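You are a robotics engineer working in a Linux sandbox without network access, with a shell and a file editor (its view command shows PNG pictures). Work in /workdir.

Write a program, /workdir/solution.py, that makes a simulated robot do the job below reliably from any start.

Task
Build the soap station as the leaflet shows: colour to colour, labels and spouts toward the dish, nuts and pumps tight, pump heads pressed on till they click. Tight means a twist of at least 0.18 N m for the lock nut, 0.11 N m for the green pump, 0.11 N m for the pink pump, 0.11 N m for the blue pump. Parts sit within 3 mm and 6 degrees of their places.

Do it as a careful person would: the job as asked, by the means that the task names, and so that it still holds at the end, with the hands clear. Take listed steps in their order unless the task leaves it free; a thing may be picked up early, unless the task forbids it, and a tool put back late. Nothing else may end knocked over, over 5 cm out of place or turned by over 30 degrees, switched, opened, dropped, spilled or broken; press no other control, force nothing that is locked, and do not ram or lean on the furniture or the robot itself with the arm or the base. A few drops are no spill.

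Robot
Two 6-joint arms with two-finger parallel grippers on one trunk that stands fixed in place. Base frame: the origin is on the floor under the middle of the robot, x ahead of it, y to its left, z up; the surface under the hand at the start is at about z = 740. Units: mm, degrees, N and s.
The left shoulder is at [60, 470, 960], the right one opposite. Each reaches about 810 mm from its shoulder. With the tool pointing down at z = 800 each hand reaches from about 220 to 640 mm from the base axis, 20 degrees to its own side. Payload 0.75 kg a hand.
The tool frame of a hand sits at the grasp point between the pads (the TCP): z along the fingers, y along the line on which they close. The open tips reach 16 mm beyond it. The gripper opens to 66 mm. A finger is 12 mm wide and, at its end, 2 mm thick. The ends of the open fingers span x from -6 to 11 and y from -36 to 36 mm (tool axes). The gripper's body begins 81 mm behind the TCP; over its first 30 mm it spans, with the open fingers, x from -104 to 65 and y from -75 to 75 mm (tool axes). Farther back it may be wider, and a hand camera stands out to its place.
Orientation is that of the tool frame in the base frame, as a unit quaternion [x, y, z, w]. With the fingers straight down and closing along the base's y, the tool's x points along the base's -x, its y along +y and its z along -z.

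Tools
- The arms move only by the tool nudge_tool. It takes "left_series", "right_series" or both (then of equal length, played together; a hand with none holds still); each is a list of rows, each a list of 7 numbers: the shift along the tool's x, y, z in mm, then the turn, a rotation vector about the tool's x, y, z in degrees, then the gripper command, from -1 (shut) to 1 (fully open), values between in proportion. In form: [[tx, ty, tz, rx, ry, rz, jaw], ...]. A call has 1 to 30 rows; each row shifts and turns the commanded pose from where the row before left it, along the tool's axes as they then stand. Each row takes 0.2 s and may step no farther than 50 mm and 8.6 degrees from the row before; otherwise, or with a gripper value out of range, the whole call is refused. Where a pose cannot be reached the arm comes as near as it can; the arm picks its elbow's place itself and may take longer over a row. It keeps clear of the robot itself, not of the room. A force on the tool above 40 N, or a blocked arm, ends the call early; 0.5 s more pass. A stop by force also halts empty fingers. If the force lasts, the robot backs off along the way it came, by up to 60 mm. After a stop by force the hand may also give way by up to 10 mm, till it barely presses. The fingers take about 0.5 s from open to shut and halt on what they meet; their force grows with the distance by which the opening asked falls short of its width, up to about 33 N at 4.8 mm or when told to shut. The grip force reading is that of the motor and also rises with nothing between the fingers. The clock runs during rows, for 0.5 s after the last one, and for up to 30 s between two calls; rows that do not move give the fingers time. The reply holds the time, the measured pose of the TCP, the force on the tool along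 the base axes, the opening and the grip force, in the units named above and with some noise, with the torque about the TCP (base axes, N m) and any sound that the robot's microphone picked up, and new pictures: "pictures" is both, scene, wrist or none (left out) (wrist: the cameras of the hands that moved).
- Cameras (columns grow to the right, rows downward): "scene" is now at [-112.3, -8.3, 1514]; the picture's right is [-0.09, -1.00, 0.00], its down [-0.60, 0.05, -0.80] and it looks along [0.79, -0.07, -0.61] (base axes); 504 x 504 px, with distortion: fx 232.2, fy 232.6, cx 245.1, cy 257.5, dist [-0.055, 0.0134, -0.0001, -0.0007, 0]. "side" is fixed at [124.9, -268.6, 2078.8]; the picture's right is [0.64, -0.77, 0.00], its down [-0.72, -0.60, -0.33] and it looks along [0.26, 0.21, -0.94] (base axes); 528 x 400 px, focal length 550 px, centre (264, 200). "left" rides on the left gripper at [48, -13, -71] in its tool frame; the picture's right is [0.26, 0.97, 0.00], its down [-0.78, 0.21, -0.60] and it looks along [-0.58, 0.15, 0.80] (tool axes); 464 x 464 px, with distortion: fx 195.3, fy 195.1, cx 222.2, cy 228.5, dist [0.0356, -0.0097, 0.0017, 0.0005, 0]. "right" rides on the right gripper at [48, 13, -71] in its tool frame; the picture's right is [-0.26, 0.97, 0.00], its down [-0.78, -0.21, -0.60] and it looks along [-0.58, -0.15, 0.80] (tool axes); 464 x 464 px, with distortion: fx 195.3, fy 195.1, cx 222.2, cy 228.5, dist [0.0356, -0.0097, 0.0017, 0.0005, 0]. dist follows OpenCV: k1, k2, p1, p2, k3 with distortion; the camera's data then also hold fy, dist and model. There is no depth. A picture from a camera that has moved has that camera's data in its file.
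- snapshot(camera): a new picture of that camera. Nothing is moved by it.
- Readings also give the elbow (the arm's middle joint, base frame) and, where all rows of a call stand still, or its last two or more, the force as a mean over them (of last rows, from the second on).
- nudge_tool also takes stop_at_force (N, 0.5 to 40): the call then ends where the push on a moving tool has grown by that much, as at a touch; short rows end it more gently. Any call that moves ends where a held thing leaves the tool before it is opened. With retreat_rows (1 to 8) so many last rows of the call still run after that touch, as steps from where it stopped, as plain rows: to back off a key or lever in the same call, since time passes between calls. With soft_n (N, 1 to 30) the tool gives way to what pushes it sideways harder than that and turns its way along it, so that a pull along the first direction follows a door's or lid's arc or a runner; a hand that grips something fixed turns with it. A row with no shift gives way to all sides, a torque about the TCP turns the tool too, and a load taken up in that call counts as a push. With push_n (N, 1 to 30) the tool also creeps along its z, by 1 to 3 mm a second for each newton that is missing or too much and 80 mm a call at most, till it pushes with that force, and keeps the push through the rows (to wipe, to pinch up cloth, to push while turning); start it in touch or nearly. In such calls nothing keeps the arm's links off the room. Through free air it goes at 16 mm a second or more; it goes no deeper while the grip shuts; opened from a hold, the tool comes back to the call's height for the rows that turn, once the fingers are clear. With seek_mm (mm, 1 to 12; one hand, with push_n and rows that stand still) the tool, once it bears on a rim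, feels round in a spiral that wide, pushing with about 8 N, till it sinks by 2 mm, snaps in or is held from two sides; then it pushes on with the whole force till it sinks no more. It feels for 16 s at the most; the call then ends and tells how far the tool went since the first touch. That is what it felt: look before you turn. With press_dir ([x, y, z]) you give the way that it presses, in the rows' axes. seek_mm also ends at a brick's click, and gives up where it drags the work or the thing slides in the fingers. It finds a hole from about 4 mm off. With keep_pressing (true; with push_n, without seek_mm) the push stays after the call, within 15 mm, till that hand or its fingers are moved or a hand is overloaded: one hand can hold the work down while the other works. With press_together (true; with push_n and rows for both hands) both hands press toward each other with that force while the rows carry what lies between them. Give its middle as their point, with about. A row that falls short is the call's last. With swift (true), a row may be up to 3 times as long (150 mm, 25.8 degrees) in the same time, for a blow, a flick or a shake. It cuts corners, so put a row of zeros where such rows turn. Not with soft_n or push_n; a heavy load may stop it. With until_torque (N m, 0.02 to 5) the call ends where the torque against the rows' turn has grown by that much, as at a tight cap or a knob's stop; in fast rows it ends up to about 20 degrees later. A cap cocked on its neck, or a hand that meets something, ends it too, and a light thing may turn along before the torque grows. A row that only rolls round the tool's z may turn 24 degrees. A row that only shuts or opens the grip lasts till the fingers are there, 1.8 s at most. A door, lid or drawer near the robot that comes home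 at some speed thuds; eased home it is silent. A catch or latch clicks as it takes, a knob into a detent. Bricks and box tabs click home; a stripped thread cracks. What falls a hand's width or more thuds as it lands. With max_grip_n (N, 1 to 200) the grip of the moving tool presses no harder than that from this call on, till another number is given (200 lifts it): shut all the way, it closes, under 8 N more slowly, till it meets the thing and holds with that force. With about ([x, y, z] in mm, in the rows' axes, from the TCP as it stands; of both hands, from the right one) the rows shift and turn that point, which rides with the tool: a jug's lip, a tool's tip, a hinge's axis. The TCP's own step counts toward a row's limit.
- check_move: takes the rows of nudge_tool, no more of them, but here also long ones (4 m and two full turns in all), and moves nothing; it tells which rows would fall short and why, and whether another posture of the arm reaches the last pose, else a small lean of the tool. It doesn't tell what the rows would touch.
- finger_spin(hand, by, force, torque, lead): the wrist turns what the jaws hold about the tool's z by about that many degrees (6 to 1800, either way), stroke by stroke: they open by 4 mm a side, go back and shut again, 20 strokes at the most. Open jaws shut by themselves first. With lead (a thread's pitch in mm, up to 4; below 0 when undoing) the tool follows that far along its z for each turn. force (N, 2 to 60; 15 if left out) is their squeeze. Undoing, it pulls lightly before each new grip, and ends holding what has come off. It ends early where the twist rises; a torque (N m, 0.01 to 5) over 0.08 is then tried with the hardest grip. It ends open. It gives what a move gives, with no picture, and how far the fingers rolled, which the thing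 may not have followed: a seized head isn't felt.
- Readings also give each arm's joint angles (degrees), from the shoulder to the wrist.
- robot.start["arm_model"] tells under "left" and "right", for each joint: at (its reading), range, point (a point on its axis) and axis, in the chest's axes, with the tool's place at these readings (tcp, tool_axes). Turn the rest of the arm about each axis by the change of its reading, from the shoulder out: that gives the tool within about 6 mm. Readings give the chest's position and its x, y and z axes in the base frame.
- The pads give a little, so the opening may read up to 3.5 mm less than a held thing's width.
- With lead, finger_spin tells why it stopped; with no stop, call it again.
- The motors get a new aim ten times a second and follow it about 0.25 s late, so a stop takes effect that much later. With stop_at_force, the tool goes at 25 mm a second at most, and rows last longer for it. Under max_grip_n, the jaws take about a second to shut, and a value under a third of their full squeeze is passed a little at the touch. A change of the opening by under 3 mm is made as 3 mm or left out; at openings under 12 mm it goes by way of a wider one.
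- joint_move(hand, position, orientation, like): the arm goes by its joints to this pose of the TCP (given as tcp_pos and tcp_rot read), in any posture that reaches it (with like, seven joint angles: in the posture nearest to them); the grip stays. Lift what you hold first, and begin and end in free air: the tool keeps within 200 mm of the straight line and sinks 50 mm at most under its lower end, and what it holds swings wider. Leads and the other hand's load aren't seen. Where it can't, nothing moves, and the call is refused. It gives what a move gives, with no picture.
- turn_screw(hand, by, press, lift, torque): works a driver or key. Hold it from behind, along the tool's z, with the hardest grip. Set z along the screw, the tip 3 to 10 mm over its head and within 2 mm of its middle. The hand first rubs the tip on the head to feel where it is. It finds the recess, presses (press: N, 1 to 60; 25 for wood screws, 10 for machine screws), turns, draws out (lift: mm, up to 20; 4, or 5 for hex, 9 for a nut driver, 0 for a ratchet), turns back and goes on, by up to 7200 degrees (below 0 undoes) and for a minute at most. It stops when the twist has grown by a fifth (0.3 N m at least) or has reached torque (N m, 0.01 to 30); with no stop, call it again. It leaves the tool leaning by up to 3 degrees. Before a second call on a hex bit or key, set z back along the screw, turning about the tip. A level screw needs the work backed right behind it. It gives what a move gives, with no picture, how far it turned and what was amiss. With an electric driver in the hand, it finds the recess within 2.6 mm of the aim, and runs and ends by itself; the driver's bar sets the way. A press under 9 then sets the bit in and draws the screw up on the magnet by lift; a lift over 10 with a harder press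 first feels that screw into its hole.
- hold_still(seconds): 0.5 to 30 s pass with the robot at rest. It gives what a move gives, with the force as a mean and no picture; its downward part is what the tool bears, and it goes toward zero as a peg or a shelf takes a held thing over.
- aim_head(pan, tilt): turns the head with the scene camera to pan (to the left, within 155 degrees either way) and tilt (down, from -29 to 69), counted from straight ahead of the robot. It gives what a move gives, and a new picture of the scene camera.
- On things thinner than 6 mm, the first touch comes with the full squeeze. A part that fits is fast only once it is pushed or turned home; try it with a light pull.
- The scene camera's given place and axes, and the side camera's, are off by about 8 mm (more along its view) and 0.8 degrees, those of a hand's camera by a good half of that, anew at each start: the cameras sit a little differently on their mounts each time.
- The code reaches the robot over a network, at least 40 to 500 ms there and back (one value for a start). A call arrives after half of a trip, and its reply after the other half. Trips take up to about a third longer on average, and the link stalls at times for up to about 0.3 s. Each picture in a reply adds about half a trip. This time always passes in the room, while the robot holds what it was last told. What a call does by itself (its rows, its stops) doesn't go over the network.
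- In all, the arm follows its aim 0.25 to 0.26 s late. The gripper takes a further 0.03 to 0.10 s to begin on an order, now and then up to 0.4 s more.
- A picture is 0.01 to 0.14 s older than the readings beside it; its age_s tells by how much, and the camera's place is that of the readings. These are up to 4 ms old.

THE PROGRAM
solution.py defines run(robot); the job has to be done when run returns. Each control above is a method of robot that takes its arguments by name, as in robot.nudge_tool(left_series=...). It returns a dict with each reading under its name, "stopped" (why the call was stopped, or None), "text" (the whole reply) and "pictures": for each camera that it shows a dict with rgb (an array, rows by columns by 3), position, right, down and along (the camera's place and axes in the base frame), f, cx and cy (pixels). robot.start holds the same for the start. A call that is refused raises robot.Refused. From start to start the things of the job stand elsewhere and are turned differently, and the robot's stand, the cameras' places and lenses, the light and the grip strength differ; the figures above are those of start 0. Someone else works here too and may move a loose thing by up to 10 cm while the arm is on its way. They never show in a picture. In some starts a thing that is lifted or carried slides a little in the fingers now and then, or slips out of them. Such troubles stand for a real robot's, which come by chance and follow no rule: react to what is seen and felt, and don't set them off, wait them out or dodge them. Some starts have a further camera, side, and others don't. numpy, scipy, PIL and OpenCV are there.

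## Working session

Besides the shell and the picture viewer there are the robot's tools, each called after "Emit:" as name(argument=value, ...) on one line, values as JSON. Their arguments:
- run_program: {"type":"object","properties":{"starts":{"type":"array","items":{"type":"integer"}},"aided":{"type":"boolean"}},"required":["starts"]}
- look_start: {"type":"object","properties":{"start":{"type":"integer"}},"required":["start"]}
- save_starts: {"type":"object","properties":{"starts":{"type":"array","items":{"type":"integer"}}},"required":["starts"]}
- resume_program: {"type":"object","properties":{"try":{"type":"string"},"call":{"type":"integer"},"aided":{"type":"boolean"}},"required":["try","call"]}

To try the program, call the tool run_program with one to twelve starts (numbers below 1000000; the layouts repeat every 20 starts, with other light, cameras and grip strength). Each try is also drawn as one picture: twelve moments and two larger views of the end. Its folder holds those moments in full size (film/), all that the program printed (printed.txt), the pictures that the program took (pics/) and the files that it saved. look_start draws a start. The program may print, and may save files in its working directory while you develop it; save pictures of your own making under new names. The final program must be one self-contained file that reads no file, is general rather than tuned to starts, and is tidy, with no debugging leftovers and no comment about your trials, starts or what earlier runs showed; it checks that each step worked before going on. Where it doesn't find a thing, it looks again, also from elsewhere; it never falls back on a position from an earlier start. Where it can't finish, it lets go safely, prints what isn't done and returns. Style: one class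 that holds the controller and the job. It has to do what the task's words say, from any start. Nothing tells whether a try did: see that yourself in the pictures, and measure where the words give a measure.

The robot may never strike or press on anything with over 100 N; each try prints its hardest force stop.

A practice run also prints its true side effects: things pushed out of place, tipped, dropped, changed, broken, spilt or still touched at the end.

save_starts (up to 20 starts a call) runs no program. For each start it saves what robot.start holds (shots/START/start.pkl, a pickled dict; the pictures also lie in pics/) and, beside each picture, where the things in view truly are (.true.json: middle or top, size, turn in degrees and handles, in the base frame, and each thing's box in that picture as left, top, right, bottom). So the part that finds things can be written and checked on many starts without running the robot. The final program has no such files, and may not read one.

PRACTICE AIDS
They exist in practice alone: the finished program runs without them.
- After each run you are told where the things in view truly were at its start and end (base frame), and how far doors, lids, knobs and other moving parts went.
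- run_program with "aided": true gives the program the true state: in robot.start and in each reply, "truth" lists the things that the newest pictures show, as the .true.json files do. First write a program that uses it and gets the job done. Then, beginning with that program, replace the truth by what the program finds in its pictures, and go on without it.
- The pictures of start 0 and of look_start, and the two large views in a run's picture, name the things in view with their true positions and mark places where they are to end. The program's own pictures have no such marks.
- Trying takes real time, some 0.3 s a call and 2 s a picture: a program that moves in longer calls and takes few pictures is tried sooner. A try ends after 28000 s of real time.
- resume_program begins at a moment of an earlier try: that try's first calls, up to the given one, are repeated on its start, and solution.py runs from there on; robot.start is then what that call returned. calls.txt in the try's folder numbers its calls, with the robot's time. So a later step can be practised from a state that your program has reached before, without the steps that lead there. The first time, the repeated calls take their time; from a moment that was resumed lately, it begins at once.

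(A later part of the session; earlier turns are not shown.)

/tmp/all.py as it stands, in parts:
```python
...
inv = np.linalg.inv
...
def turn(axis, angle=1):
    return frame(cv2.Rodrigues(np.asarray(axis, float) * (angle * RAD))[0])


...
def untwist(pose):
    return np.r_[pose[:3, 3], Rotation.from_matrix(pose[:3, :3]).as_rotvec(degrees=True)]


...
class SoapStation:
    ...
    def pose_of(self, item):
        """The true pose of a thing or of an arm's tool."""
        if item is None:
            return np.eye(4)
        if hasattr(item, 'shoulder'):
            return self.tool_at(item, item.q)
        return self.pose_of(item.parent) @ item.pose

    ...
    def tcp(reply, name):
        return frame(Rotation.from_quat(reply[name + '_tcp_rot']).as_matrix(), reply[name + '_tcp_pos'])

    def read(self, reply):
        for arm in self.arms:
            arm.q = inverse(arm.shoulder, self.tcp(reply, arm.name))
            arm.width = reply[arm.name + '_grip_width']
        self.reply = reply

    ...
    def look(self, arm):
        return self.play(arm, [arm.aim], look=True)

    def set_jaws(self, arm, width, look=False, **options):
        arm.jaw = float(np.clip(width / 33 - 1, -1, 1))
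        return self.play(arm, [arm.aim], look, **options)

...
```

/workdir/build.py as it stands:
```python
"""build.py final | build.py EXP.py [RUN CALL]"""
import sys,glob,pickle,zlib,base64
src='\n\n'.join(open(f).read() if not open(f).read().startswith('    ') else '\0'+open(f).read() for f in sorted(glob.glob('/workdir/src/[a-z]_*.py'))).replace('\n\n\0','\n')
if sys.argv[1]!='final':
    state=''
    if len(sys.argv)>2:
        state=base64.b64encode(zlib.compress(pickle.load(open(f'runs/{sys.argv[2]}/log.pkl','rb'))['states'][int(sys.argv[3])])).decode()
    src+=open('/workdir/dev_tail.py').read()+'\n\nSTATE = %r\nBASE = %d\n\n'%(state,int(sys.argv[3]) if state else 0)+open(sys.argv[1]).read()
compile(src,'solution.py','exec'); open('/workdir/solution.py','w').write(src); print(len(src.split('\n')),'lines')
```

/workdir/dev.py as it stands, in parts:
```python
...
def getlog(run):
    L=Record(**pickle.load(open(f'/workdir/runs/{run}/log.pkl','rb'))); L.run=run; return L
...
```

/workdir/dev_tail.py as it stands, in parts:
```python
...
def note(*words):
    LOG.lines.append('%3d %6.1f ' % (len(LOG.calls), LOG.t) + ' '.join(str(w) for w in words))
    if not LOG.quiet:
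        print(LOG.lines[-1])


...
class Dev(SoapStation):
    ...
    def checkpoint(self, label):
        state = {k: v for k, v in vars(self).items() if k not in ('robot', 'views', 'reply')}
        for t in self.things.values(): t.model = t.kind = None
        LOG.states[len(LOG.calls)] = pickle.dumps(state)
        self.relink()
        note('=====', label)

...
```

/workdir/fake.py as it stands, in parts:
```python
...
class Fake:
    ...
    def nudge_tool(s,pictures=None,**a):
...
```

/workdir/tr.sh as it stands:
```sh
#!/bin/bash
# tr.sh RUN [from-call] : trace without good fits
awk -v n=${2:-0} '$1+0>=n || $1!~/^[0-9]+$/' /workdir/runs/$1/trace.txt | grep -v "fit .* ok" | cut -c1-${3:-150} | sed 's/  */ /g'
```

```bash
cd /workdir; ./tr.sh 018_start14 189 200
```

```text
192 358.4 truth soap station stand [427.0, -16.0, 800.0] [740.0, 859.0] 13.0
192 358.4 truth lock nut [316.0, -4.0, 863.0] [850.0, 876.0] 115.0
193 359.4 grip tq -0.020 lag -0.01 F [2.6, 6.7, 2.2] w 24.3 13.5
194 361.4 roll [ 61.63 50.99 54.89 -0.71 72.52 149.32] [-1.14 0.23 27.25] tq -0.078 lag 0.68 F [0.7, -0.1, 1.1] w 24.3 12.7
196 365.8 roll [ 61.62 50.99 54.79 -0.63 72.21 -149.67] [-0.11 -1.01 27.84] tq 0.069 lag -0.33 F [-1.4, 0.3, 0.0] w 36.2 0.0
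197 366.8 truth soap station stand [427.0, -16.0, 800.0] [740.0, 859.0] 13.0
197 366.8 truth lock nut [316.0, -6.0, 862.0] [853.0, 872.0] -31.0
197 366.8 seen [ 0.09 0.13 8.12 0.05 -0.08 0.31] [-0.24 -0.69 27.77]
198 367.9 trimmed [-0.28 -0.55 27.67]
199 369.4 grip tq 0.004 lag 0.02 F [4.7, 6.7, 2.6] w 24.3 10.5
199 369.4 ===== stroke
200 374.2 roll [ 61.7 50.96 55.08 -0.66 72.12 149.05] [-0.07 0.24 26.58] tq -0.111 lag 0.95 F [2.7, 5.9, 1.1] w 24.3 10.5
202 378.6 roll [ 61.71 50.99 54.93 -0.46 72.22 -149.59] [ 0.7 0.4 27. ] tq 0.130 lag -0.41 F [3.5, 6.7, 1.0] w 36.5 0.2
203 379.6 truth soap station stand [427.0, -16.0, 800.0] [740.0, 859.0] 13.0
203 379.6 truth lock nut [316.0, -6.0, 861.0] [852.0, 871.0] 31.0
203 379.6 seen [0.02 0.13 7.45 0.13 0.01 1.03] [ 0.68 0.07 26.93]
204 380.7 trimmed [ 0.59 0.12 26.93]
205 382.3 grip tq 0.020 lag 0.15 F [1.4, 2.7, 1.9] w 24.3 10.8
205 382.3 ===== stroke
206 386.7 roll [ 61.73 50.99 55.06 -0.66 72.1 149.08] [ 0.09 0.27 26.41] tq -0.102 lag 0.92 F [-3.1, -5.6, 0.6] w 23.7 11.1
208 391.1 roll [ 61.7 50.98 55.06 -0.71 72.2 -149.42] [-0.49 0.25 26.51] tq 0.077 lag -0.58 F [1.4, 5.0, 0.5] w 35.8 0.0
209 392.1 truth soap station stand [427.0, -17.0, 800.0] [740.0, 859.0] 13.0
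209 392.1 truth lock nut [315.0, -7.0, 860.0] [851.0, 870.0] 104.0
209 392.1 seen [ 0.01 0.16 6.64 0.09 -0.03 0.88] [-0.33 0.19 26.41]
210 393.1 trimmed [-0.2 0.01 26.81]
211 394.7 grip tq -0.023 lag -0.08 F [-3.8, -7.9, 0.0] w 23.7 10.1
211 394.7 ===== stroke
212 399.1 roll [ 61.71 51.02 55.06 -0.74 72.21 149.25] [-0.37 0.33 26.11] tq -0.125 lag 0.75 F [-0.4, -0.6, 1.0] w 23.7 10.2
214 403.5 roll [ 61.68 51.06 54.95 -0.71 72.22 -149.58] [-0.29 -0.17 26.31] tq 0.092 lag -0.42 F [-2.5, -3.5, -0.5] w 35.8 0.0
215 404.5 truth soap station stand [427.0, -16.0, 800.0] [740.0, 859.0] 13.0
215 404.5 truth lock nut [315.0, -7.0, 859.0] [850.0, 869.0] 167.0
215 404.5 seen [-0.01 0.18 5.44 0.01 -0.12 0.58] [-0.32 -0.06 26.44]
216 405.6 trimmed [-0.32 -0.06 26.54]
217 407.2 grip tq -0.057 lag 0.08 F [5.6, 8.5, 4.5] w 23.7 11.7
217 407.2 ===== stroke
218 412.4 roll [ 61.71 51.01 55.11 -0.74 72.17 149.17] [-0.31 0.39 25.94] tq -0.120 lag 0.83 F [-2.3, -3.7, 0.6] w 23.7 11.6
220 416.8 roll [ 61.74 51.08 54.78 -0.64 72.13 -149.29] [ 1.17 -0.65 27.03] tq 0.091 lag -0.71 F [2.7, 5.5, 0.1] w 35.5 0.0
221 417.8 truth soap station stand [427.0, -16.0, 800.0] [740.0, 859.0] 13.0
221 417.8 truth lock nut [315.0, -7.0, 858.0] [849.0, 868.0] -133.0
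221 417.8 seen [-0.01 0.16 4.49 -0.04 -0.14 0.74] [ 1.11 -0.79 26.99]
222 418.9 trimmed [ 0.3 0.23 26.9 ]
223 420.4 grip tq 0.027 lag 0.28 F [-0.7, -1.8, 0.2] w 24.0 10.6
223 420.4 ===== stroke
224 425.6 roll [ 61.72 51.02 55.06 -0.82 72.36 149.05] [-0.63 0.61 26.1 ] tq -0.161 lag 0.95 F [-1.7, -5.4, -0.5] w 24.0 10.3
226 430.0 roll [ 61.73 51.05 54.98 -0.88 72.53 -149.34] [-0.89 0.76 26.2 ] tq 0.119 lag -0.66 F [0.3, 0.0, -0.2] w 35.8 0.1
227 431.0 truth soap station stand [427.0, -17.0, 800.0] [740.0, 859.0] 13.0
227 431.0 truth lock nut [315.0, -7.0, 857.0] [848.0, 867.0] -72.0
227 431.0 seen [-0.02 0.17 3.81 -0.08 -0.16 0.74] [-0.42 0.56 26.26]
228 432.1 trimmed [ 0.91 -0.96 26.24]
229 433.7 grip tq 0.018 lag -0.05 F [-0.6, -1.9, 0.3] w 24.0 10.9
229 433.7 ===== stroke
230 438.1 roll [ 61.97 51.1 54.98 -0.79 71.63 149.12] [ 3.09 -0.45 25.83] tq -0.153 lag 0.88 F [0.5, -0.1, 0.2] w 24.0 11.2
232 442.8 roll [ 61.79 51.05 55.03 -0.8 71.91 -149.92] [ 1.05 -0.47 26.04] tq 0.079 lag -0.08 F [0.4, 2.7, 0.3] w 36.2 0.2
233 443.8 truth soap station stand [426.0, -16.0, 800.0] [740.0, 859.0] 13.0
233 443.8 truth lock nut [315.0, -6.0, 856.0] [847.0, 866.0] -9.0
233 443.8 seen [-0.06 0.15 2.55 -0.12 -0.11 0.98] [ 0.98 -0.77 25.78]
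234 444.9 trimmed [-0.33 -1.08 25.87]
235 446.5 grip tq 0.084 lag 0.02 F [0.0, 2.3, 1.0] w 24.3 10.4
235 446.5 ===== stroke
236 451.3 roll [ 61.9 51.11 55.03 -0.97 72.21 149.03] [ 0.54 0.73 25.2 ] tq -0.132 lag 0.97 F [0.6, 2.0, -0.7] w 24.3 10.5
238 455.6 roll [ 61.83 51.06 54.85 -1.21 72.81 -149.62] [-1.33 0.84 26.5 ] tq 0.060 lag -0.38 F [-5.1, -9.2, -2.4] w 36.2 0.0
239 456.6 truth soap station stand [426.0, -17.0, 800.0] [740.0, 859.0] 13.0
239 456.6 truth lock nut [315.0, -7.0, 855.0] [846.0, 865.0] 52.0
239 456.6 seen [-0.08 0.15 1.65 -0.17 -0.13 0.88] [-1.27 0.64 26.83]
240 457.7 trimmed [-1.23 0.5 26.93]
241 459.3 grip tq 0.036 lag -0.24 F [-0.4, 0.3, 1.5] w 24.3 9.6
241 459.3 ===== stroke
242 460.3 truth soap station stand [426.0, -17.0, 800.0] [740.0, 859.0] 13.0
242 460.3 truth lock nut [315.0, -7.0, 855.0] [846.0, 865.0] 52.0
242 460.3 ===== end
242 460.3 cpu 1
```

```bash
cd /workdir; cat > x8.py <<'E'
def experiment(s):
    T=s.things; st=T['stand']; a=s.arms[1]; t=T['nut 2']
    def rel(): return untwist(inv(s.pose_of(st)@t.seat)@s.pose_of(t))
    def tool(): return untwist(inv(s.pose_of(st)@t.seat)@s.pose_of(a)@turn(X,180))[:3]
    def tq(): return 'tq %.3f lag %.2f F'%(np.array(s.reply['right_ft_torque'])@s.tcp(s.reply,'right')[:3,2],a.aim[5]-a.q[5]),s.reply['right_force'],'w',a.width,s.reply['right_grip_force']
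    def tr():
        for x in s.reply.get('truth',[]):
            if x['name']=='lock nut' and x['foot_top_z'][0]>800 or 'stand' in x['name'] and 'tray' not in x['name']: note('   truth',x['name'],x['centre'],x['foot_top_z'],x['yaw'])
    def roll(to,step=24,**o):
        d=to-a.aim[5]; n=int(abs(d)/step)+1
        s.read(s.robot.nudge_tool(right_series=[[0,0,0,0,0,float(d/n),a.jaw]]*n,**o))
        a.aim=a.aim.copy(); a.aim[5]=a.q[5] if s.reply['stopped'] else to
        note('roll',a.q[5].round(2),tool(),*tq())
        return s.reply['stopped']
    for k in range(3):
        stop=roll(150,until_torque=0.1); s.look(a); tr()
        s.set_jaws(a,36); roll(-150); s.look(a); tr()
        s.set_jaws(a,0); note('grip',*tq()); s.checkpoint('stroke')
        if stop: break
    for g in (12,18,25):
        s.set_jaws(a,0,max_grip_n=g); note('grip',*tq())
        for k in range(6):
            roll(a.aim[5]+3); s.look(a); tr()
            if a.aim[5]-a.q[5]>3.5: break
        roll(a.q[5])
    s.checkpoint('end')
E
python build.py x8.py 018_start14 241
```

```text
1192 lines
```

Emit:
resume_program(try="018_start14", call=241, aided=true)

```text
start 14: the program ran to its end; ended at 514 s after 48 calls; force stops 0; side effects: none; picture: runs/019_start14/film.png
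truly, at the start (base frame, mm): soap station stand middle [427.0, -15.0, 800.0], turned 13.0 degrees; drip dish middle [376.0, -200.0, 752.0], turned 0.0 degrees; drip grid middle [376.0, -275.0, 754.0], turned 0.0 degrees; lock bar middle [426.0, -347.0, 760.0], turned 0.0 degrees; green pump bottle middle [462.0, 201.0, 800.0], turned -90.0 degrees; pink pump bottle middle [462.0, 349.0, 800.0], turned -90.0 degrees; blue pump bottle middle [462.0, 275.0, 800.0], turned -90.0 degrees; lock nut middle [517.0, -211.0, 753.0], turned 86.0 degrees; lock nut middle [495.0, -259.0, 753.0], turned 79.0 degrees; green pump middle [390.0, 275.0, 802.0], turned -90.0 degrees; green pump head middle [317.0, 200.0, 753.0], turned -25.0 degrees; pink pump middle [390.0, 201.0, 802.0], turned -90.0 degrees; pink pump head middle [317.0, 274.0, 753.0], turned -25.0 degrees; blue pump middle [390.0, 349.0, 802.0], turned -90.0 degrees; blue pump head middle [317.0, 348.0, 753.0], turned -25.0 degrees; pump bottle tray middle [426.0, 275.0, 779.0], turned -90.0 degrees
truly, at the end (base frame, mm): soap station stand middle [427.0, 2.0, 800.0], turned 3.0 degrees; drip dish middle [428.0, -32.0, 760.0], turned 3.0 degrees; drip grid middle [428.0, -31.0, 766.0], turned -177.0 degrees; lock bar middle [426.0, 36.0, 841.0], turned -177.0 degrees; green pump bottle middle [367.0, 34.0, 808.0], turned 4.0 degrees; pink pump bottle middle [424.0, 37.0, 808.0], turned 3.0 degrees; blue pump bottle middle [481.0, 40.0, 808.0], turned 3.0 degrees; lock nut middle [517.0, -211.0, 753.0], turned 86.0 degrees; lock nut middle [319.0, 31.0, 855.0], turned -41.0 degrees; green pump middle [390.0, 275.0, 802.0], turned -90.0 degrees; green pump head middle [317.0, 200.0, 753.0], turned -25.0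 degrees; pink pump middle [390.0, 201.0, 802.0], turned -90.0 degrees; pink pump head middle [317.0, 274.0, 753.0], turned -25.0 degrees; blue pump middle [390.0, 349.0, 802.0], turned -90.0 degrees; blue pump head middle [317.0, 348.0, 753.0], turned -25.0 degrees; pump bottle tray middle [426.0, 275.0, 779.0], turned -90.0 degrees
```

```bash
cd /workdir; ./tr.sh 019_start14 189 200 | grep -v "station stand"
```

```text
242 466.1 STOPPED nudge_tool stopped in row 13 (right hand): the held thing left the tool; the commanded pose is now the measured one
242 466.1 roll 133.19 [13.42 5.26 28.59] tq 0.067 lag 0.00 F [-1.8, -2.1, -0.6] w 0.0 23.9
245 471.4 roll -149.77 [10.59 4.41 30.77] tq 0.086 lag -0.23 F [-4.2, -8.2, 0.6] w 35.8 0.1
246 472.4 truth lock nut [319.0, 31.0, 855.0] [845.0, 864.0] -41.0
247 474.9 grip tq -0.031 lag 0.05 F [-2.7, -5.9, 1.1] w 0.0 0.1
247 474.9 ===== stroke
248 475.8 grip tq -0.068 lag 0.05 F [-2.5, -7.2, 0.6] w 0.0 0.2
249 476.6 roll -147.82 [12.29 3.36 30.45] tq -0.090 lag 0.82 F [2.5, 4.4, 1.1] w 0.0 0.1
250 477.6 truth lock nut [319.0, 31.0, 855.0] [845.0, 864.0] -41.0
251 478.5 roll -144.7 [11.86 3.82 30.17] tq -0.047 lag 0.70 F [1.4, -0.4, 0.7] w 0.0 0.1
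252 479.5 truth lock nut [319.0, 31.0, 855.0] [845.0, 864.0] -41.0
253 480.3 roll -141.58 [12.2 3.41 29.95] tq -0.090 lag 0.58 F [3.3, 7.0, 0.6] w 0.0 0.1
254 481.3 truth lock nut [319.0, 31.0, 855.0] [845.0, 864.0] -41.0
255 482.4 roll -138.18 [11.37 4.2 29.56] tq -0.043 lag 0.18 F [-2.0, -3.3, 0.5] w 0.0 0.1
256 483.4 truth lock nut [319.0, 31.0, 855.0] [845.0, 864.0] -41.0
257 484.2 roll -135.34 [11.96 4.23 29.56] tq -0.129 lag 0.34 F [-2.5, -4.8, -0.6] w 0.0 0.2
258 485.2 truth lock nut [319.0, 31.0, 855.0] [845.0, 864.0] -41.0
259 486.0 roll -132.85 [12.1 4.26 29.67] tq -0.071 lag 0.85 F [-2.2, -5.2, -0.2] w 0.0 0.1
260 487.0 truth lock nut [319.0, 31.0, 855.0] [845.0, 864.0] -41.0
261 487.9 roll -132.76 [11.71 4.82 29.57] tq 0.091 lag -0.09 F [-3.1, -7.0, -0.7] w 0.0 0.1
262 488.8 grip tq 0.100 lag 0.04 F [-7.2, -11.8, -0.1] w 0.0 0.0
263 489.6 roll -130.74 [12.24 4.31 30.48] tq -0.111 lag 0.88 F [-6.3, -13.0, 0.3] w 0.0 0.1
264 490.6 truth lock nut [319.0, 31.0, 855.0] [845.0, 864.0] -41.0
265 491.5 roll -127.64 [12.84 3.75 30.67] tq -0.083 lag 0.79 F [-2.4, -3.6, 0.1] w 0.0 0.1
266 492.4 truth lock nut [319.0, 31.0, 855.0] [845.0, 864.0] -41.0
267 493.3 roll -124.4 [13.14 3.47 30.67] tq -0.131 lag 0.55 F [2.2, 3.3, 0.9] w 0.0 0.2
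268 494.3 truth lock nut [319.0, 31.0, 855.0] [845.0, 864.0] -41.0
269 495.1 roll -121.11 [11.79 4.56 30.78] tq -0.057 lag 0.26 F [-5.1, -11.1, -0.4] w 0.0 0.2
270 496.1 truth lock nut [319.0, 31.0, 855.0] [845.0, 864.0] -41.0
271 497.0 roll -118.66 [11.89 4.51 30.88] tq -0.143 lag 0.81 F [-3.7, -8.1, 0.0] w 0.0 0.1
272 497.9 truth lock nut [319.0, 31.0, 855.0] [845.0, 864.0] -41.0
273 498.8 roll -115.62 [12.65 3.63 30.57] tq -0.121 lag 0.77 F [-0.4, 0.5, 1.2] w 0.0 0.0
274 499.8 truth lock nut [319.0, 31.0, 855.0] [845.0, 864.0] -41.0
275 500.6 roll -115.57 [13.27 3.29 30.56] tq 0.007 lag 0.07 F [1.6, 3.7, 1.5] w 0.0 0.1
276 501.6 grip tq 0.016 lag 0.06 F [3.3, 5.8, 1.0] w 0.0 0.1
277 502.4 roll -113.14 [12.75 3.8 30.37] tq -0.076 lag 0.64 F [-0.9, -3.7, 0.4] w 0.0 0.0
278 503.4 truth lock nut [319.0, 31.0, 855.0] [845.0, 864.0] -41.0
279 504.4 roll -110.01 [12.49 3.94 29.36] tq -0.078 lag 0.51 F [-0.3, -1.0, 0.6] w 0.0 0.0
280 505.4 truth lock nut [319.0, 31.0, 855.0] [845.0, 864.0] -41.0
281 506.2 roll -107.03 [12.19 4.22 29.27] tq -0.102 lag 0.53 F [0.6, -1.0, 1.5] w 0.0 0.2
282 507.2 truth lock nut [319.0, 31.0, 855.0] [845.0, 864.0] -41.0
283 508.0 roll -104.08 [12.36 4.12 29.17] tq -0.121 lag 0.57 F [0.1, 2.7, 0.8] w 0.0 0.1
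284 509.0 truth lock nut [319.0, 31.0, 855.0] [845.0, 864.0] -41.0
285 509.9 roll -101.27 [12.4 3.99 29.07] tq -0.113 lag 0.76 F [1.9, 2.6, 0.8] w 0.0 0.0
286 510.9 truth lock nut [319.0, 31.0, 855.0] [845.0, 864.0] -41.0
287 511.7 roll -98.3 [12.46 4.52 28.36] tq -0.111 lag 0.80 F [4.3, 6.3, 0.7] w 0.0 0.0
288 512.7 truth lock nut [319.0, 31.0, 855.0] [845.0, 864.0] -41.0
289 513.6 roll -98.22 [12.65 4.87 28.17] tq 0.017 lag 0.04 F [1.4, 1.5, 0.3] w 0.0 0.1
289 513.6 ===== end
289 513.6 cpu 1
```

View /workdir/runs/019_start14/film.png

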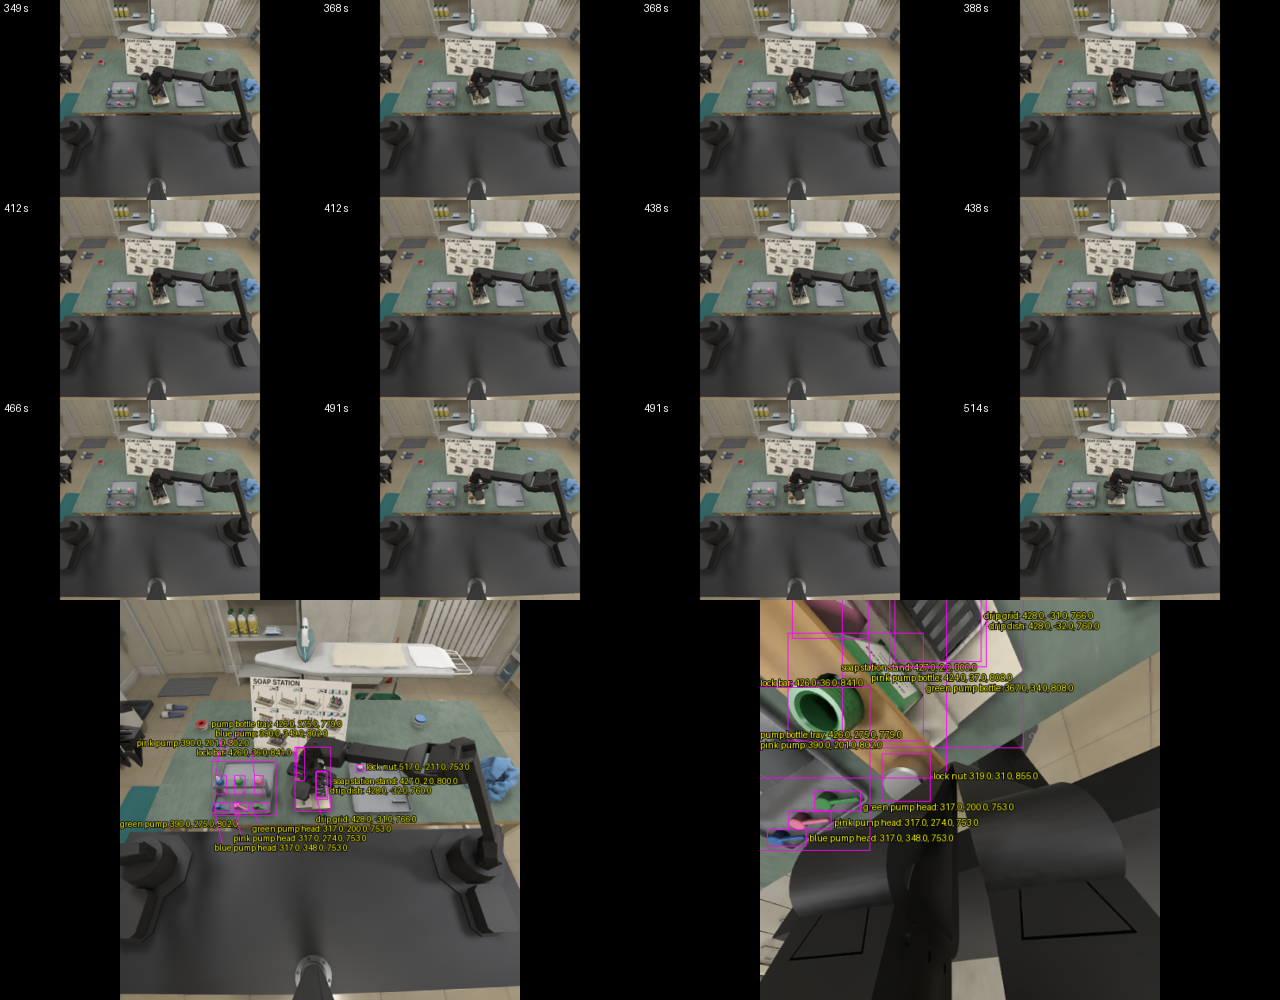

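```bash
cd /workdir; python - <<'E'
from dev import *
L=getlog('019_start14'); print(L.calls[241][2]['text']); print(L.calls[241][1])
E
ls runs/019_start14 runs/019_start14/film; cat runs/019_start14/calls.txt | sed -n '238,246p' | cut -c1-200
```

```text
time_s: 466.1
left_tcp_pos: [304.0, 512.1, 1030.3]
left_tcp_rot: [-0.004, 1.0, 0.005, -0.006]
left_force: [0.4, -0.1, 0.7]
left_ft_torque: [0.0, -0.02, 0.03]
left_grip_width: 32.6
left_grip_force: 0.0
left_joint angles: [-9.2, -20.3, 0.0, 116.5, -0.7, 84.5, -8.7]
left_elbow: [12.0, 462.1, 1261.9]
right_tcp_pos: [303.1, 7.1, 872.4]
right_tcp_rot: [0.574, 0.818, 0.021, -0.002]
right_force: [-1.8, -2.1, -0.6]
right_ft_torque: [0.05, -0.1, -0.07]
right_grip_width: 0.0
right_grip_force: 23.9
right_joint angles: [63.0, 39.8, 0.0, 65.7, -0.1, 72.0, 133.1]
right_elbow: [167.9, -257.8, 1152.1]
right joints allow a turn about the tool's z of: [40.0, -300.0]
chest position: [0.0, 0.1, 960.1]
chest axes: [[1.0, 0.0, 0.0], [0.0, 1.0, 0.0], [0.0, 0.0, 1.0]]
head pan, tilt: [-0.7, 57.7]
stopped in row 13 (right hand): the held thing left the tool; the commanded pose is now the measured one
{'right_series': [[0, 0, 0, 0, 0, 23.088036013611354, -1.0], [0, 0, 0, 0, 0, 23.088036013611354, -1.0], [0, 0, 0, 0, 0, 23.088036013611354, -1.0], [0, 0, 0, 0, 0, 23.088036013611354, -1.0], [0, 0, 0, 0, 0, 23.088036013611354, -1.0], [0, 0, 0, 0, 0, 23.088036013611354, -1.0], [0, 0, 0, 0, 0, 23.088036013611354, -1.0], [0, 0, 0, 0, 0, 23.088036013611354, -1.0], [0, 0, 0, 0, 0, 23.088036013611354, -1.0], [0, 0, 0, 0, 0, 23.088036013611354, -1.0], [0, 0, 0, 0, 0, 23.088036013611354, -1.0], [0, 0, 0, 0, 0, 23.088036013611354, -1.0], [0, 0, 0, 0, 0, 23.088036013611354, -1.0]], 'until_torque': 0.1}
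runs/019_start14:
calls.txt
film
film.png
log.pkl
pics
printed.txt
solution.py
trace.txt

runs/019_start14/film:
00_349s.png
01_368s.png
02_368s.png
03_388s.png
04_412s.png
05_412s.png
06_438s.png
07_438s.png
08_466s.png
09_491s.png
10_491s.png
11_514s.png
238 455.6 s nudge_tool
239 456.6 s nudge_tool
240 457.7 s nudge_tool
241 459.3 s nudge_tool
242 466.1 s nudge_tool
243 467.1 s nudge_tool
244 468.3 s nudge_tool
245 471.4 s nudge_tool
246 472.4 s nudge_tool
```

```bash
cd /workdir; cat > x8.py <<'E'
def experiment(s):
    T=s.things; st=T['stand']; a=s.arms[1]; t=T['nut 2']
    def rel(): return untwist(inv(s.pose_of(st)@t.seat)@s.pose_of(t))
    def tool(): return untwist(inv(s.pose_of(st)@t.seat)@s.pose_of(a)@turn(X,180))[:3]
    def tq(): return 'tq %.3f lag %.2f F'%(np.array(s.reply['right_ft_torque'])@s.tcp(s.reply,'right')[:3,2],a.aim[5]-a.q[5]),s.reply['right_force'],'w',a.width,s.reply['right_grip_force']
    def tr():
        return [(x['centre'][:2],x['yaw']) for x in s.reply.get('truth',[]) if x['name']=='lock nut' and x['foot_top_z'][0]>800 or 'stand' in x['name'] and 'tray' not in x['name']]
    def roll(to,step=24,**o):
        d=to-a.aim[5]; n=int(abs(d)/step)+1
        s.read(s.robot.nudge_tool(right_series=[[0,0,0,0,0,float(d/n),a.jaw]]*n,pictures='wrist',**o))
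        a.aim=a.aim.copy(); a.aim[5]=a.q[5] if s.reply['stopped'] else to
        note('roll',a.q[5].round(2),tool(),*tq(),tr())
        return s.reply['stopped']
    s.set_jaws(a,0,max_grip_n=200); note('grip',*tq())
    roll(a.aim[5]+30,8)
    for k in range(32):
        roll(a.aim[5]+3)
    s.checkpoint('end')
E
python build.py x8.py 018_start14 241
```

```text
1184 lines
```

Emit:
resume_program(try="018_start14", call=241, aided=true)

```text
start 14: the program ran to its end; ended at 489 s after 34 calls; force stops 0; side effects: ss nut1 is still touched; picture: runs/020_start14/film.png
truly, at the start (base frame, mm): soap station stand middle [427.0, -15.0, 800.0], turned 13.0 degrees; drip dish middle [376.0, -200.0, 752.0], turned 0.0 degrees; drip grid middle [376.0, -275.0, 754.0], turned 0.0 degrees; lock bar middle [426.0, -347.0, 760.0], turned 0.0 degrees; green pump bottle middle [462.0, 201.0, 800.0], turned -90.0 degrees; pink pump bottle middle [462.0, 349.0, 800.0], turned -90.0 degrees; blue pump bottle middle [462.0, 275.0, 800.0], turned -90.0 degrees; lock nut middle [517.0, -211.0, 753.0], turned 86.0 degrees; lock nut middle [495.0, -259.0, 753.0], turned 79.0 degrees; green pump middle [390.0, 275.0, 802.0], turned -90.0 degrees; green pump head middle [317.0, 200.0, 753.0], turned -25.0 degrees; pink pump middle [390.0, 201.0, 802.0], turned -90.0 degrees; pink pump head middle [317.0, 274.0, 753.0], turned -25.0 degrees; blue pump middle [390.0, 349.0, 802.0], turned -90.0 degrees; blue pump head middle [317.0, 348.0, 753.0], turned -25.0 degrees; pump bottle tray middle [426.0, 275.0, 779.0], turned -90.0 degrees
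truly, at the end (base frame, mm): soap station stand middle [426.0, -17.0, 800.0], turned 13.0 degrees; drip dish middle [433.0, -50.0, 760.0], turned 13.0 degrees; drip grid middle [434.0, -49.0, 766.0], turned -167.0 degrees; lock bar middle [419.0, 17.0, 841.0], turned -167.0 degrees; green pump bottle middle [363.0, 4.0, 808.0], turned 14.0 degrees; pink pump bottle middle [418.0, 17.0, 808.0], turned 13.0 degrees; blue pump bottle middle [473.0, 31.0, 808.0], turned 14.0 degrees; lock nut middle [517.0, -211.0, 753.0], turned 86.0 degrees; lock nut middle [315.0, -7.0, 855.0], turned -32.0 degrees; green pump middle [390.0, 275.0, 802.0], turned -90.0 degrees; green pump head middle [317.0, 200.0, 753.0], turned -25.0 degrees; pink pump middle [390.0, 201.0, 802.0], turned -90.0 degrees; pink pump head middle [317.0, 274.0, 753.0], turned -25.0 degrees; blue pump middle [390.0, 349.0, 802.0], turned -90.0 degrees; blue pump head middle [317.0, 348.0, 753.0], turned -25.0 degrees; soap stand tray middle [426.0, -275.0, 748.0], turned -90.0 degrees
```

```bash
cd /workdir; ./tr.sh 020_start14 189 200 | sed 's/\.0\b//g'
```

```text
242 460.5 grip tq 0.017 lag -0.17 F [-0.8, -0.8, -0.1] w 24 29
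243 461.9 roll -120.55 [-0.6 0.39 26.94] tq -0.138 lag 0.40 F [-1, -1.5, -0.2] w 24 28.2 [([426, -17], 13), ([315, -7], 23)]
244 462.8 roll -117.69 [-0.65 0.52 26.94] tq -0.149 lag 0.55 F [-3, -5.9, 0.4] w 24 28.9 [([426, -17], 13), ([315, -7], 20)]
245 463.6 roll -115.02 [-0.64 0.52 26.95] tq -0.110 lag 0.88 F [-2.7, -6.2, 0.5] w 24 28.6 [([426, -17], 13), ([315, -7], 17)]
246 464.4 roll -111.63 [-0.64 0.53 26.85] tq -0.138 lag 0.49 F [-1.7, -3.4, 0.9] w 24 28 [([426, -17], 13), ([315, -7], 14)]
247 465.2 roll -109.01 [-0.73 0.57 26.84] tq -0.179 lag 0.87 F [-4, -7.3, 0.7] w 24 28.3 [([426, -17], 13), ([315, -7], 11)]
248 466.1 roll -105.94 [-0.72 0.57 26.85] tq -0.169 lag 0.80 F [-4.2, -6, -0.4] w 24 28.8 [([426, -17], 13), ([315, -7], 8)]
249 466.9 roll -102.62 [-0.73 0.57 26.84] tq -0.168 lag 0.47 F [-2.9, -7.4, 0.2] w 24 29 [([426, -17], 13), ([315, -7], 5)]
250 467.8 roll -100.02 [-0.81 0.62 26.85] tq -0.149 lag 0.88 F [-3.6, -6.8, 0.3] w 24 29.3 [([426, -17], 13), ([315, -7], 2)]
251 468.7 roll -96.83 [-0.81 0.62 26.86] tq -0.099 lag 0.69 F [-4.1, -6.4, 0.1] w 24 28.5 [([426, -17], 13), ([315, -7], -1)]
252 469.5 roll -94.2 [-0.85 0.53 26.86] tq -0.186 lag 1.06 F [3, 6.5, 2] w 24 28.7 [([426, -17], 13), ([315, -7], -4)]
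253 470.3 roll -90.44 [-0.81 0.62 26.75] tq -0.125 lag 0.30 F [1, -0.8, 1.5] w 24 28.3 [([426, -17], 13), ([315, -7], -8)]
254 471.2 roll -87.85 [-0.86 0.53 26.85] tq -0.128 lag 0.71 F [-2.6, -3.7, 0] w 24 28.4 [([426, -17], 13), ([315, -7], -10)]
255 472 roll -84.69 [-0.77 0.48 26.76] tq -0.135 lag 0.54 F [6.1, 9.4, 3.8] w 24 28.6 [([426, -17], 13), ([315, -7], -13)]
256 472.8 roll -81.92 [-0.86 0.53 26.75] tq -0.140 lag 0.77 F [-3.4, -5.6, -0.4] w 24 28.5 [([426, -17], 13), ([315, -7], -16)]
257 473.7 roll -78.81 [-0.81 0.62 26.76] tq -0.181 lag 0.66 F [-3.5, -7, 0.2] w 24 28.5 [([426, -17], 13), ([315, -7], -19)]
258 474.5 roll -75.96 [-0.89 0.67 26.76] tq -0.158 lag 0.82 F [-3.6, -6.5, -1.3] w 24 28.2 [([426, -17], 13), ([315, -7], -22)]
259 475.3 roll -72.85 [-0.89 0.67 26.76] tq -0.208 lag 0.70 F [-7.1, -11.7, -1] w 24 27.7 [([426, -17], 13), ([315, -7], -25)]
260 476.2 roll -70.01 [-0.86 0.53 26.76] tq -0.252 lag 0.87 F [5.4, 7, 3.5] w 24 28.5 [([426, -17], 13), ([315, -7], -28)]
261 477 roll -67.05 [-0.68 0.66 26.75] tq -0.365 lag 0.90 F [6.2, 10, 3.8] w 24 28.3 [([426, -17], 13), ([315, -7], -30)]
262 477.8 roll -64.25 [-0.4 0.74 26.66] tq -0.316 lag 1.11 F [3.8, 6.9, 3.2] w 24 28.7 [([426, -17], 13), ([315, -7], -30)]
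263 478.7 roll -60.77 [-0.5 0.79 26.65] tq -0.248 lag 0.63 F [0.6, -1.2, -0.3] w 24 29.1 [([426, -17], 13), ([315, -7], -30)]
264 479.5 roll -58 [-0.01 0.86 26.55] tq -0.235 lag 0.86 F [3.4, 7.1, 2.4] w 24 28.9 [([426, -17], 13), ([315, -7], -30)]
265 480.3 roll -55.03 [-0.09 0.91 26.66] tq -0.288 lag 0.89 F [-3.7, -6, 0.2] w 24 28.4 [([426, -17], 13), ([315, -7], -31)]
266 481.2 roll -51.93 [-0.09 0.91 26.66] tq -0.239 lag 0.78 F [-3.8, -6.5, 0.4] w 24 28.7 [([426, -17], 13), ([315, -7], -31)]
267 482 roll -48.95 [-0.18 0.96 26.66] tq -0.247 lag 0.81 F [-2.8, -6.4, -0.1] w 23.7 27.6 [([426, -17], 13), ([315, -7], -31)]
268 482.9 roll -45.89 [-0.32 0.92 26.65] tq -0.298 lag 0.75 F [-4.3, -6.3, -0.1] w 23.7 27.7 [([426, -17], 13), ([315, -7], -31)]
269 483.7 roll -43.31 [-0.05 0.77 26.65] tq -0.305 lag 1.16 F [4.4, 6.8, 2.7] w 23.7 27.9 [([426, -17], 13), ([315, -7], -31)]
270 484.5 roll -39.98 [-0.54 0.93 26.65] tq -0.308 lag 0.84 F [-3.9, -6.5, 0.2] w 23.7 27.9 [([426, -17], 13), ([315, -7], -31)]
271 485.4 roll -37.64 [-1.02 1.07 26.66] tq -0.401 lag 1.50 F [1.7, 2.4, 2.2] w 23.7 27.6 [([426, -17], 13), ([315, -7], -31)]
272 486.2 roll -34.49 [-1.46 1.31 26.56] tq -0.380 lag 1.35 F [3.7, 5.3, 3.7] w 24 28.2 [([426, -17], 13), ([315, -7], -32)]
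273 487 roll -31.02 [-1.9 1.33 26.56] tq -0.388 lag 0.88 F [4.2, 5.2, 6] w 24 28.3 [([426, -17], 13), ([315, -7], -32)]
274 487.9 roll -28.14 [-2.29 1.66 26.56] tq -0.398 lag 0.99 F [3.9, 5.7, 5.1] w 24 28.5 [([426, -17], 13), ([315, -7], -32)]
275 488.7 roll -25.14 [-2.67 2.21 26.47] tq -0.250 lag 1.00 F [-3.4, -7.8, 0.9] w 23.7 28 [([426, -17], 13), ([315, -7], -32)]
275 488.7 ===== end
275 488.7 cpu 1
```

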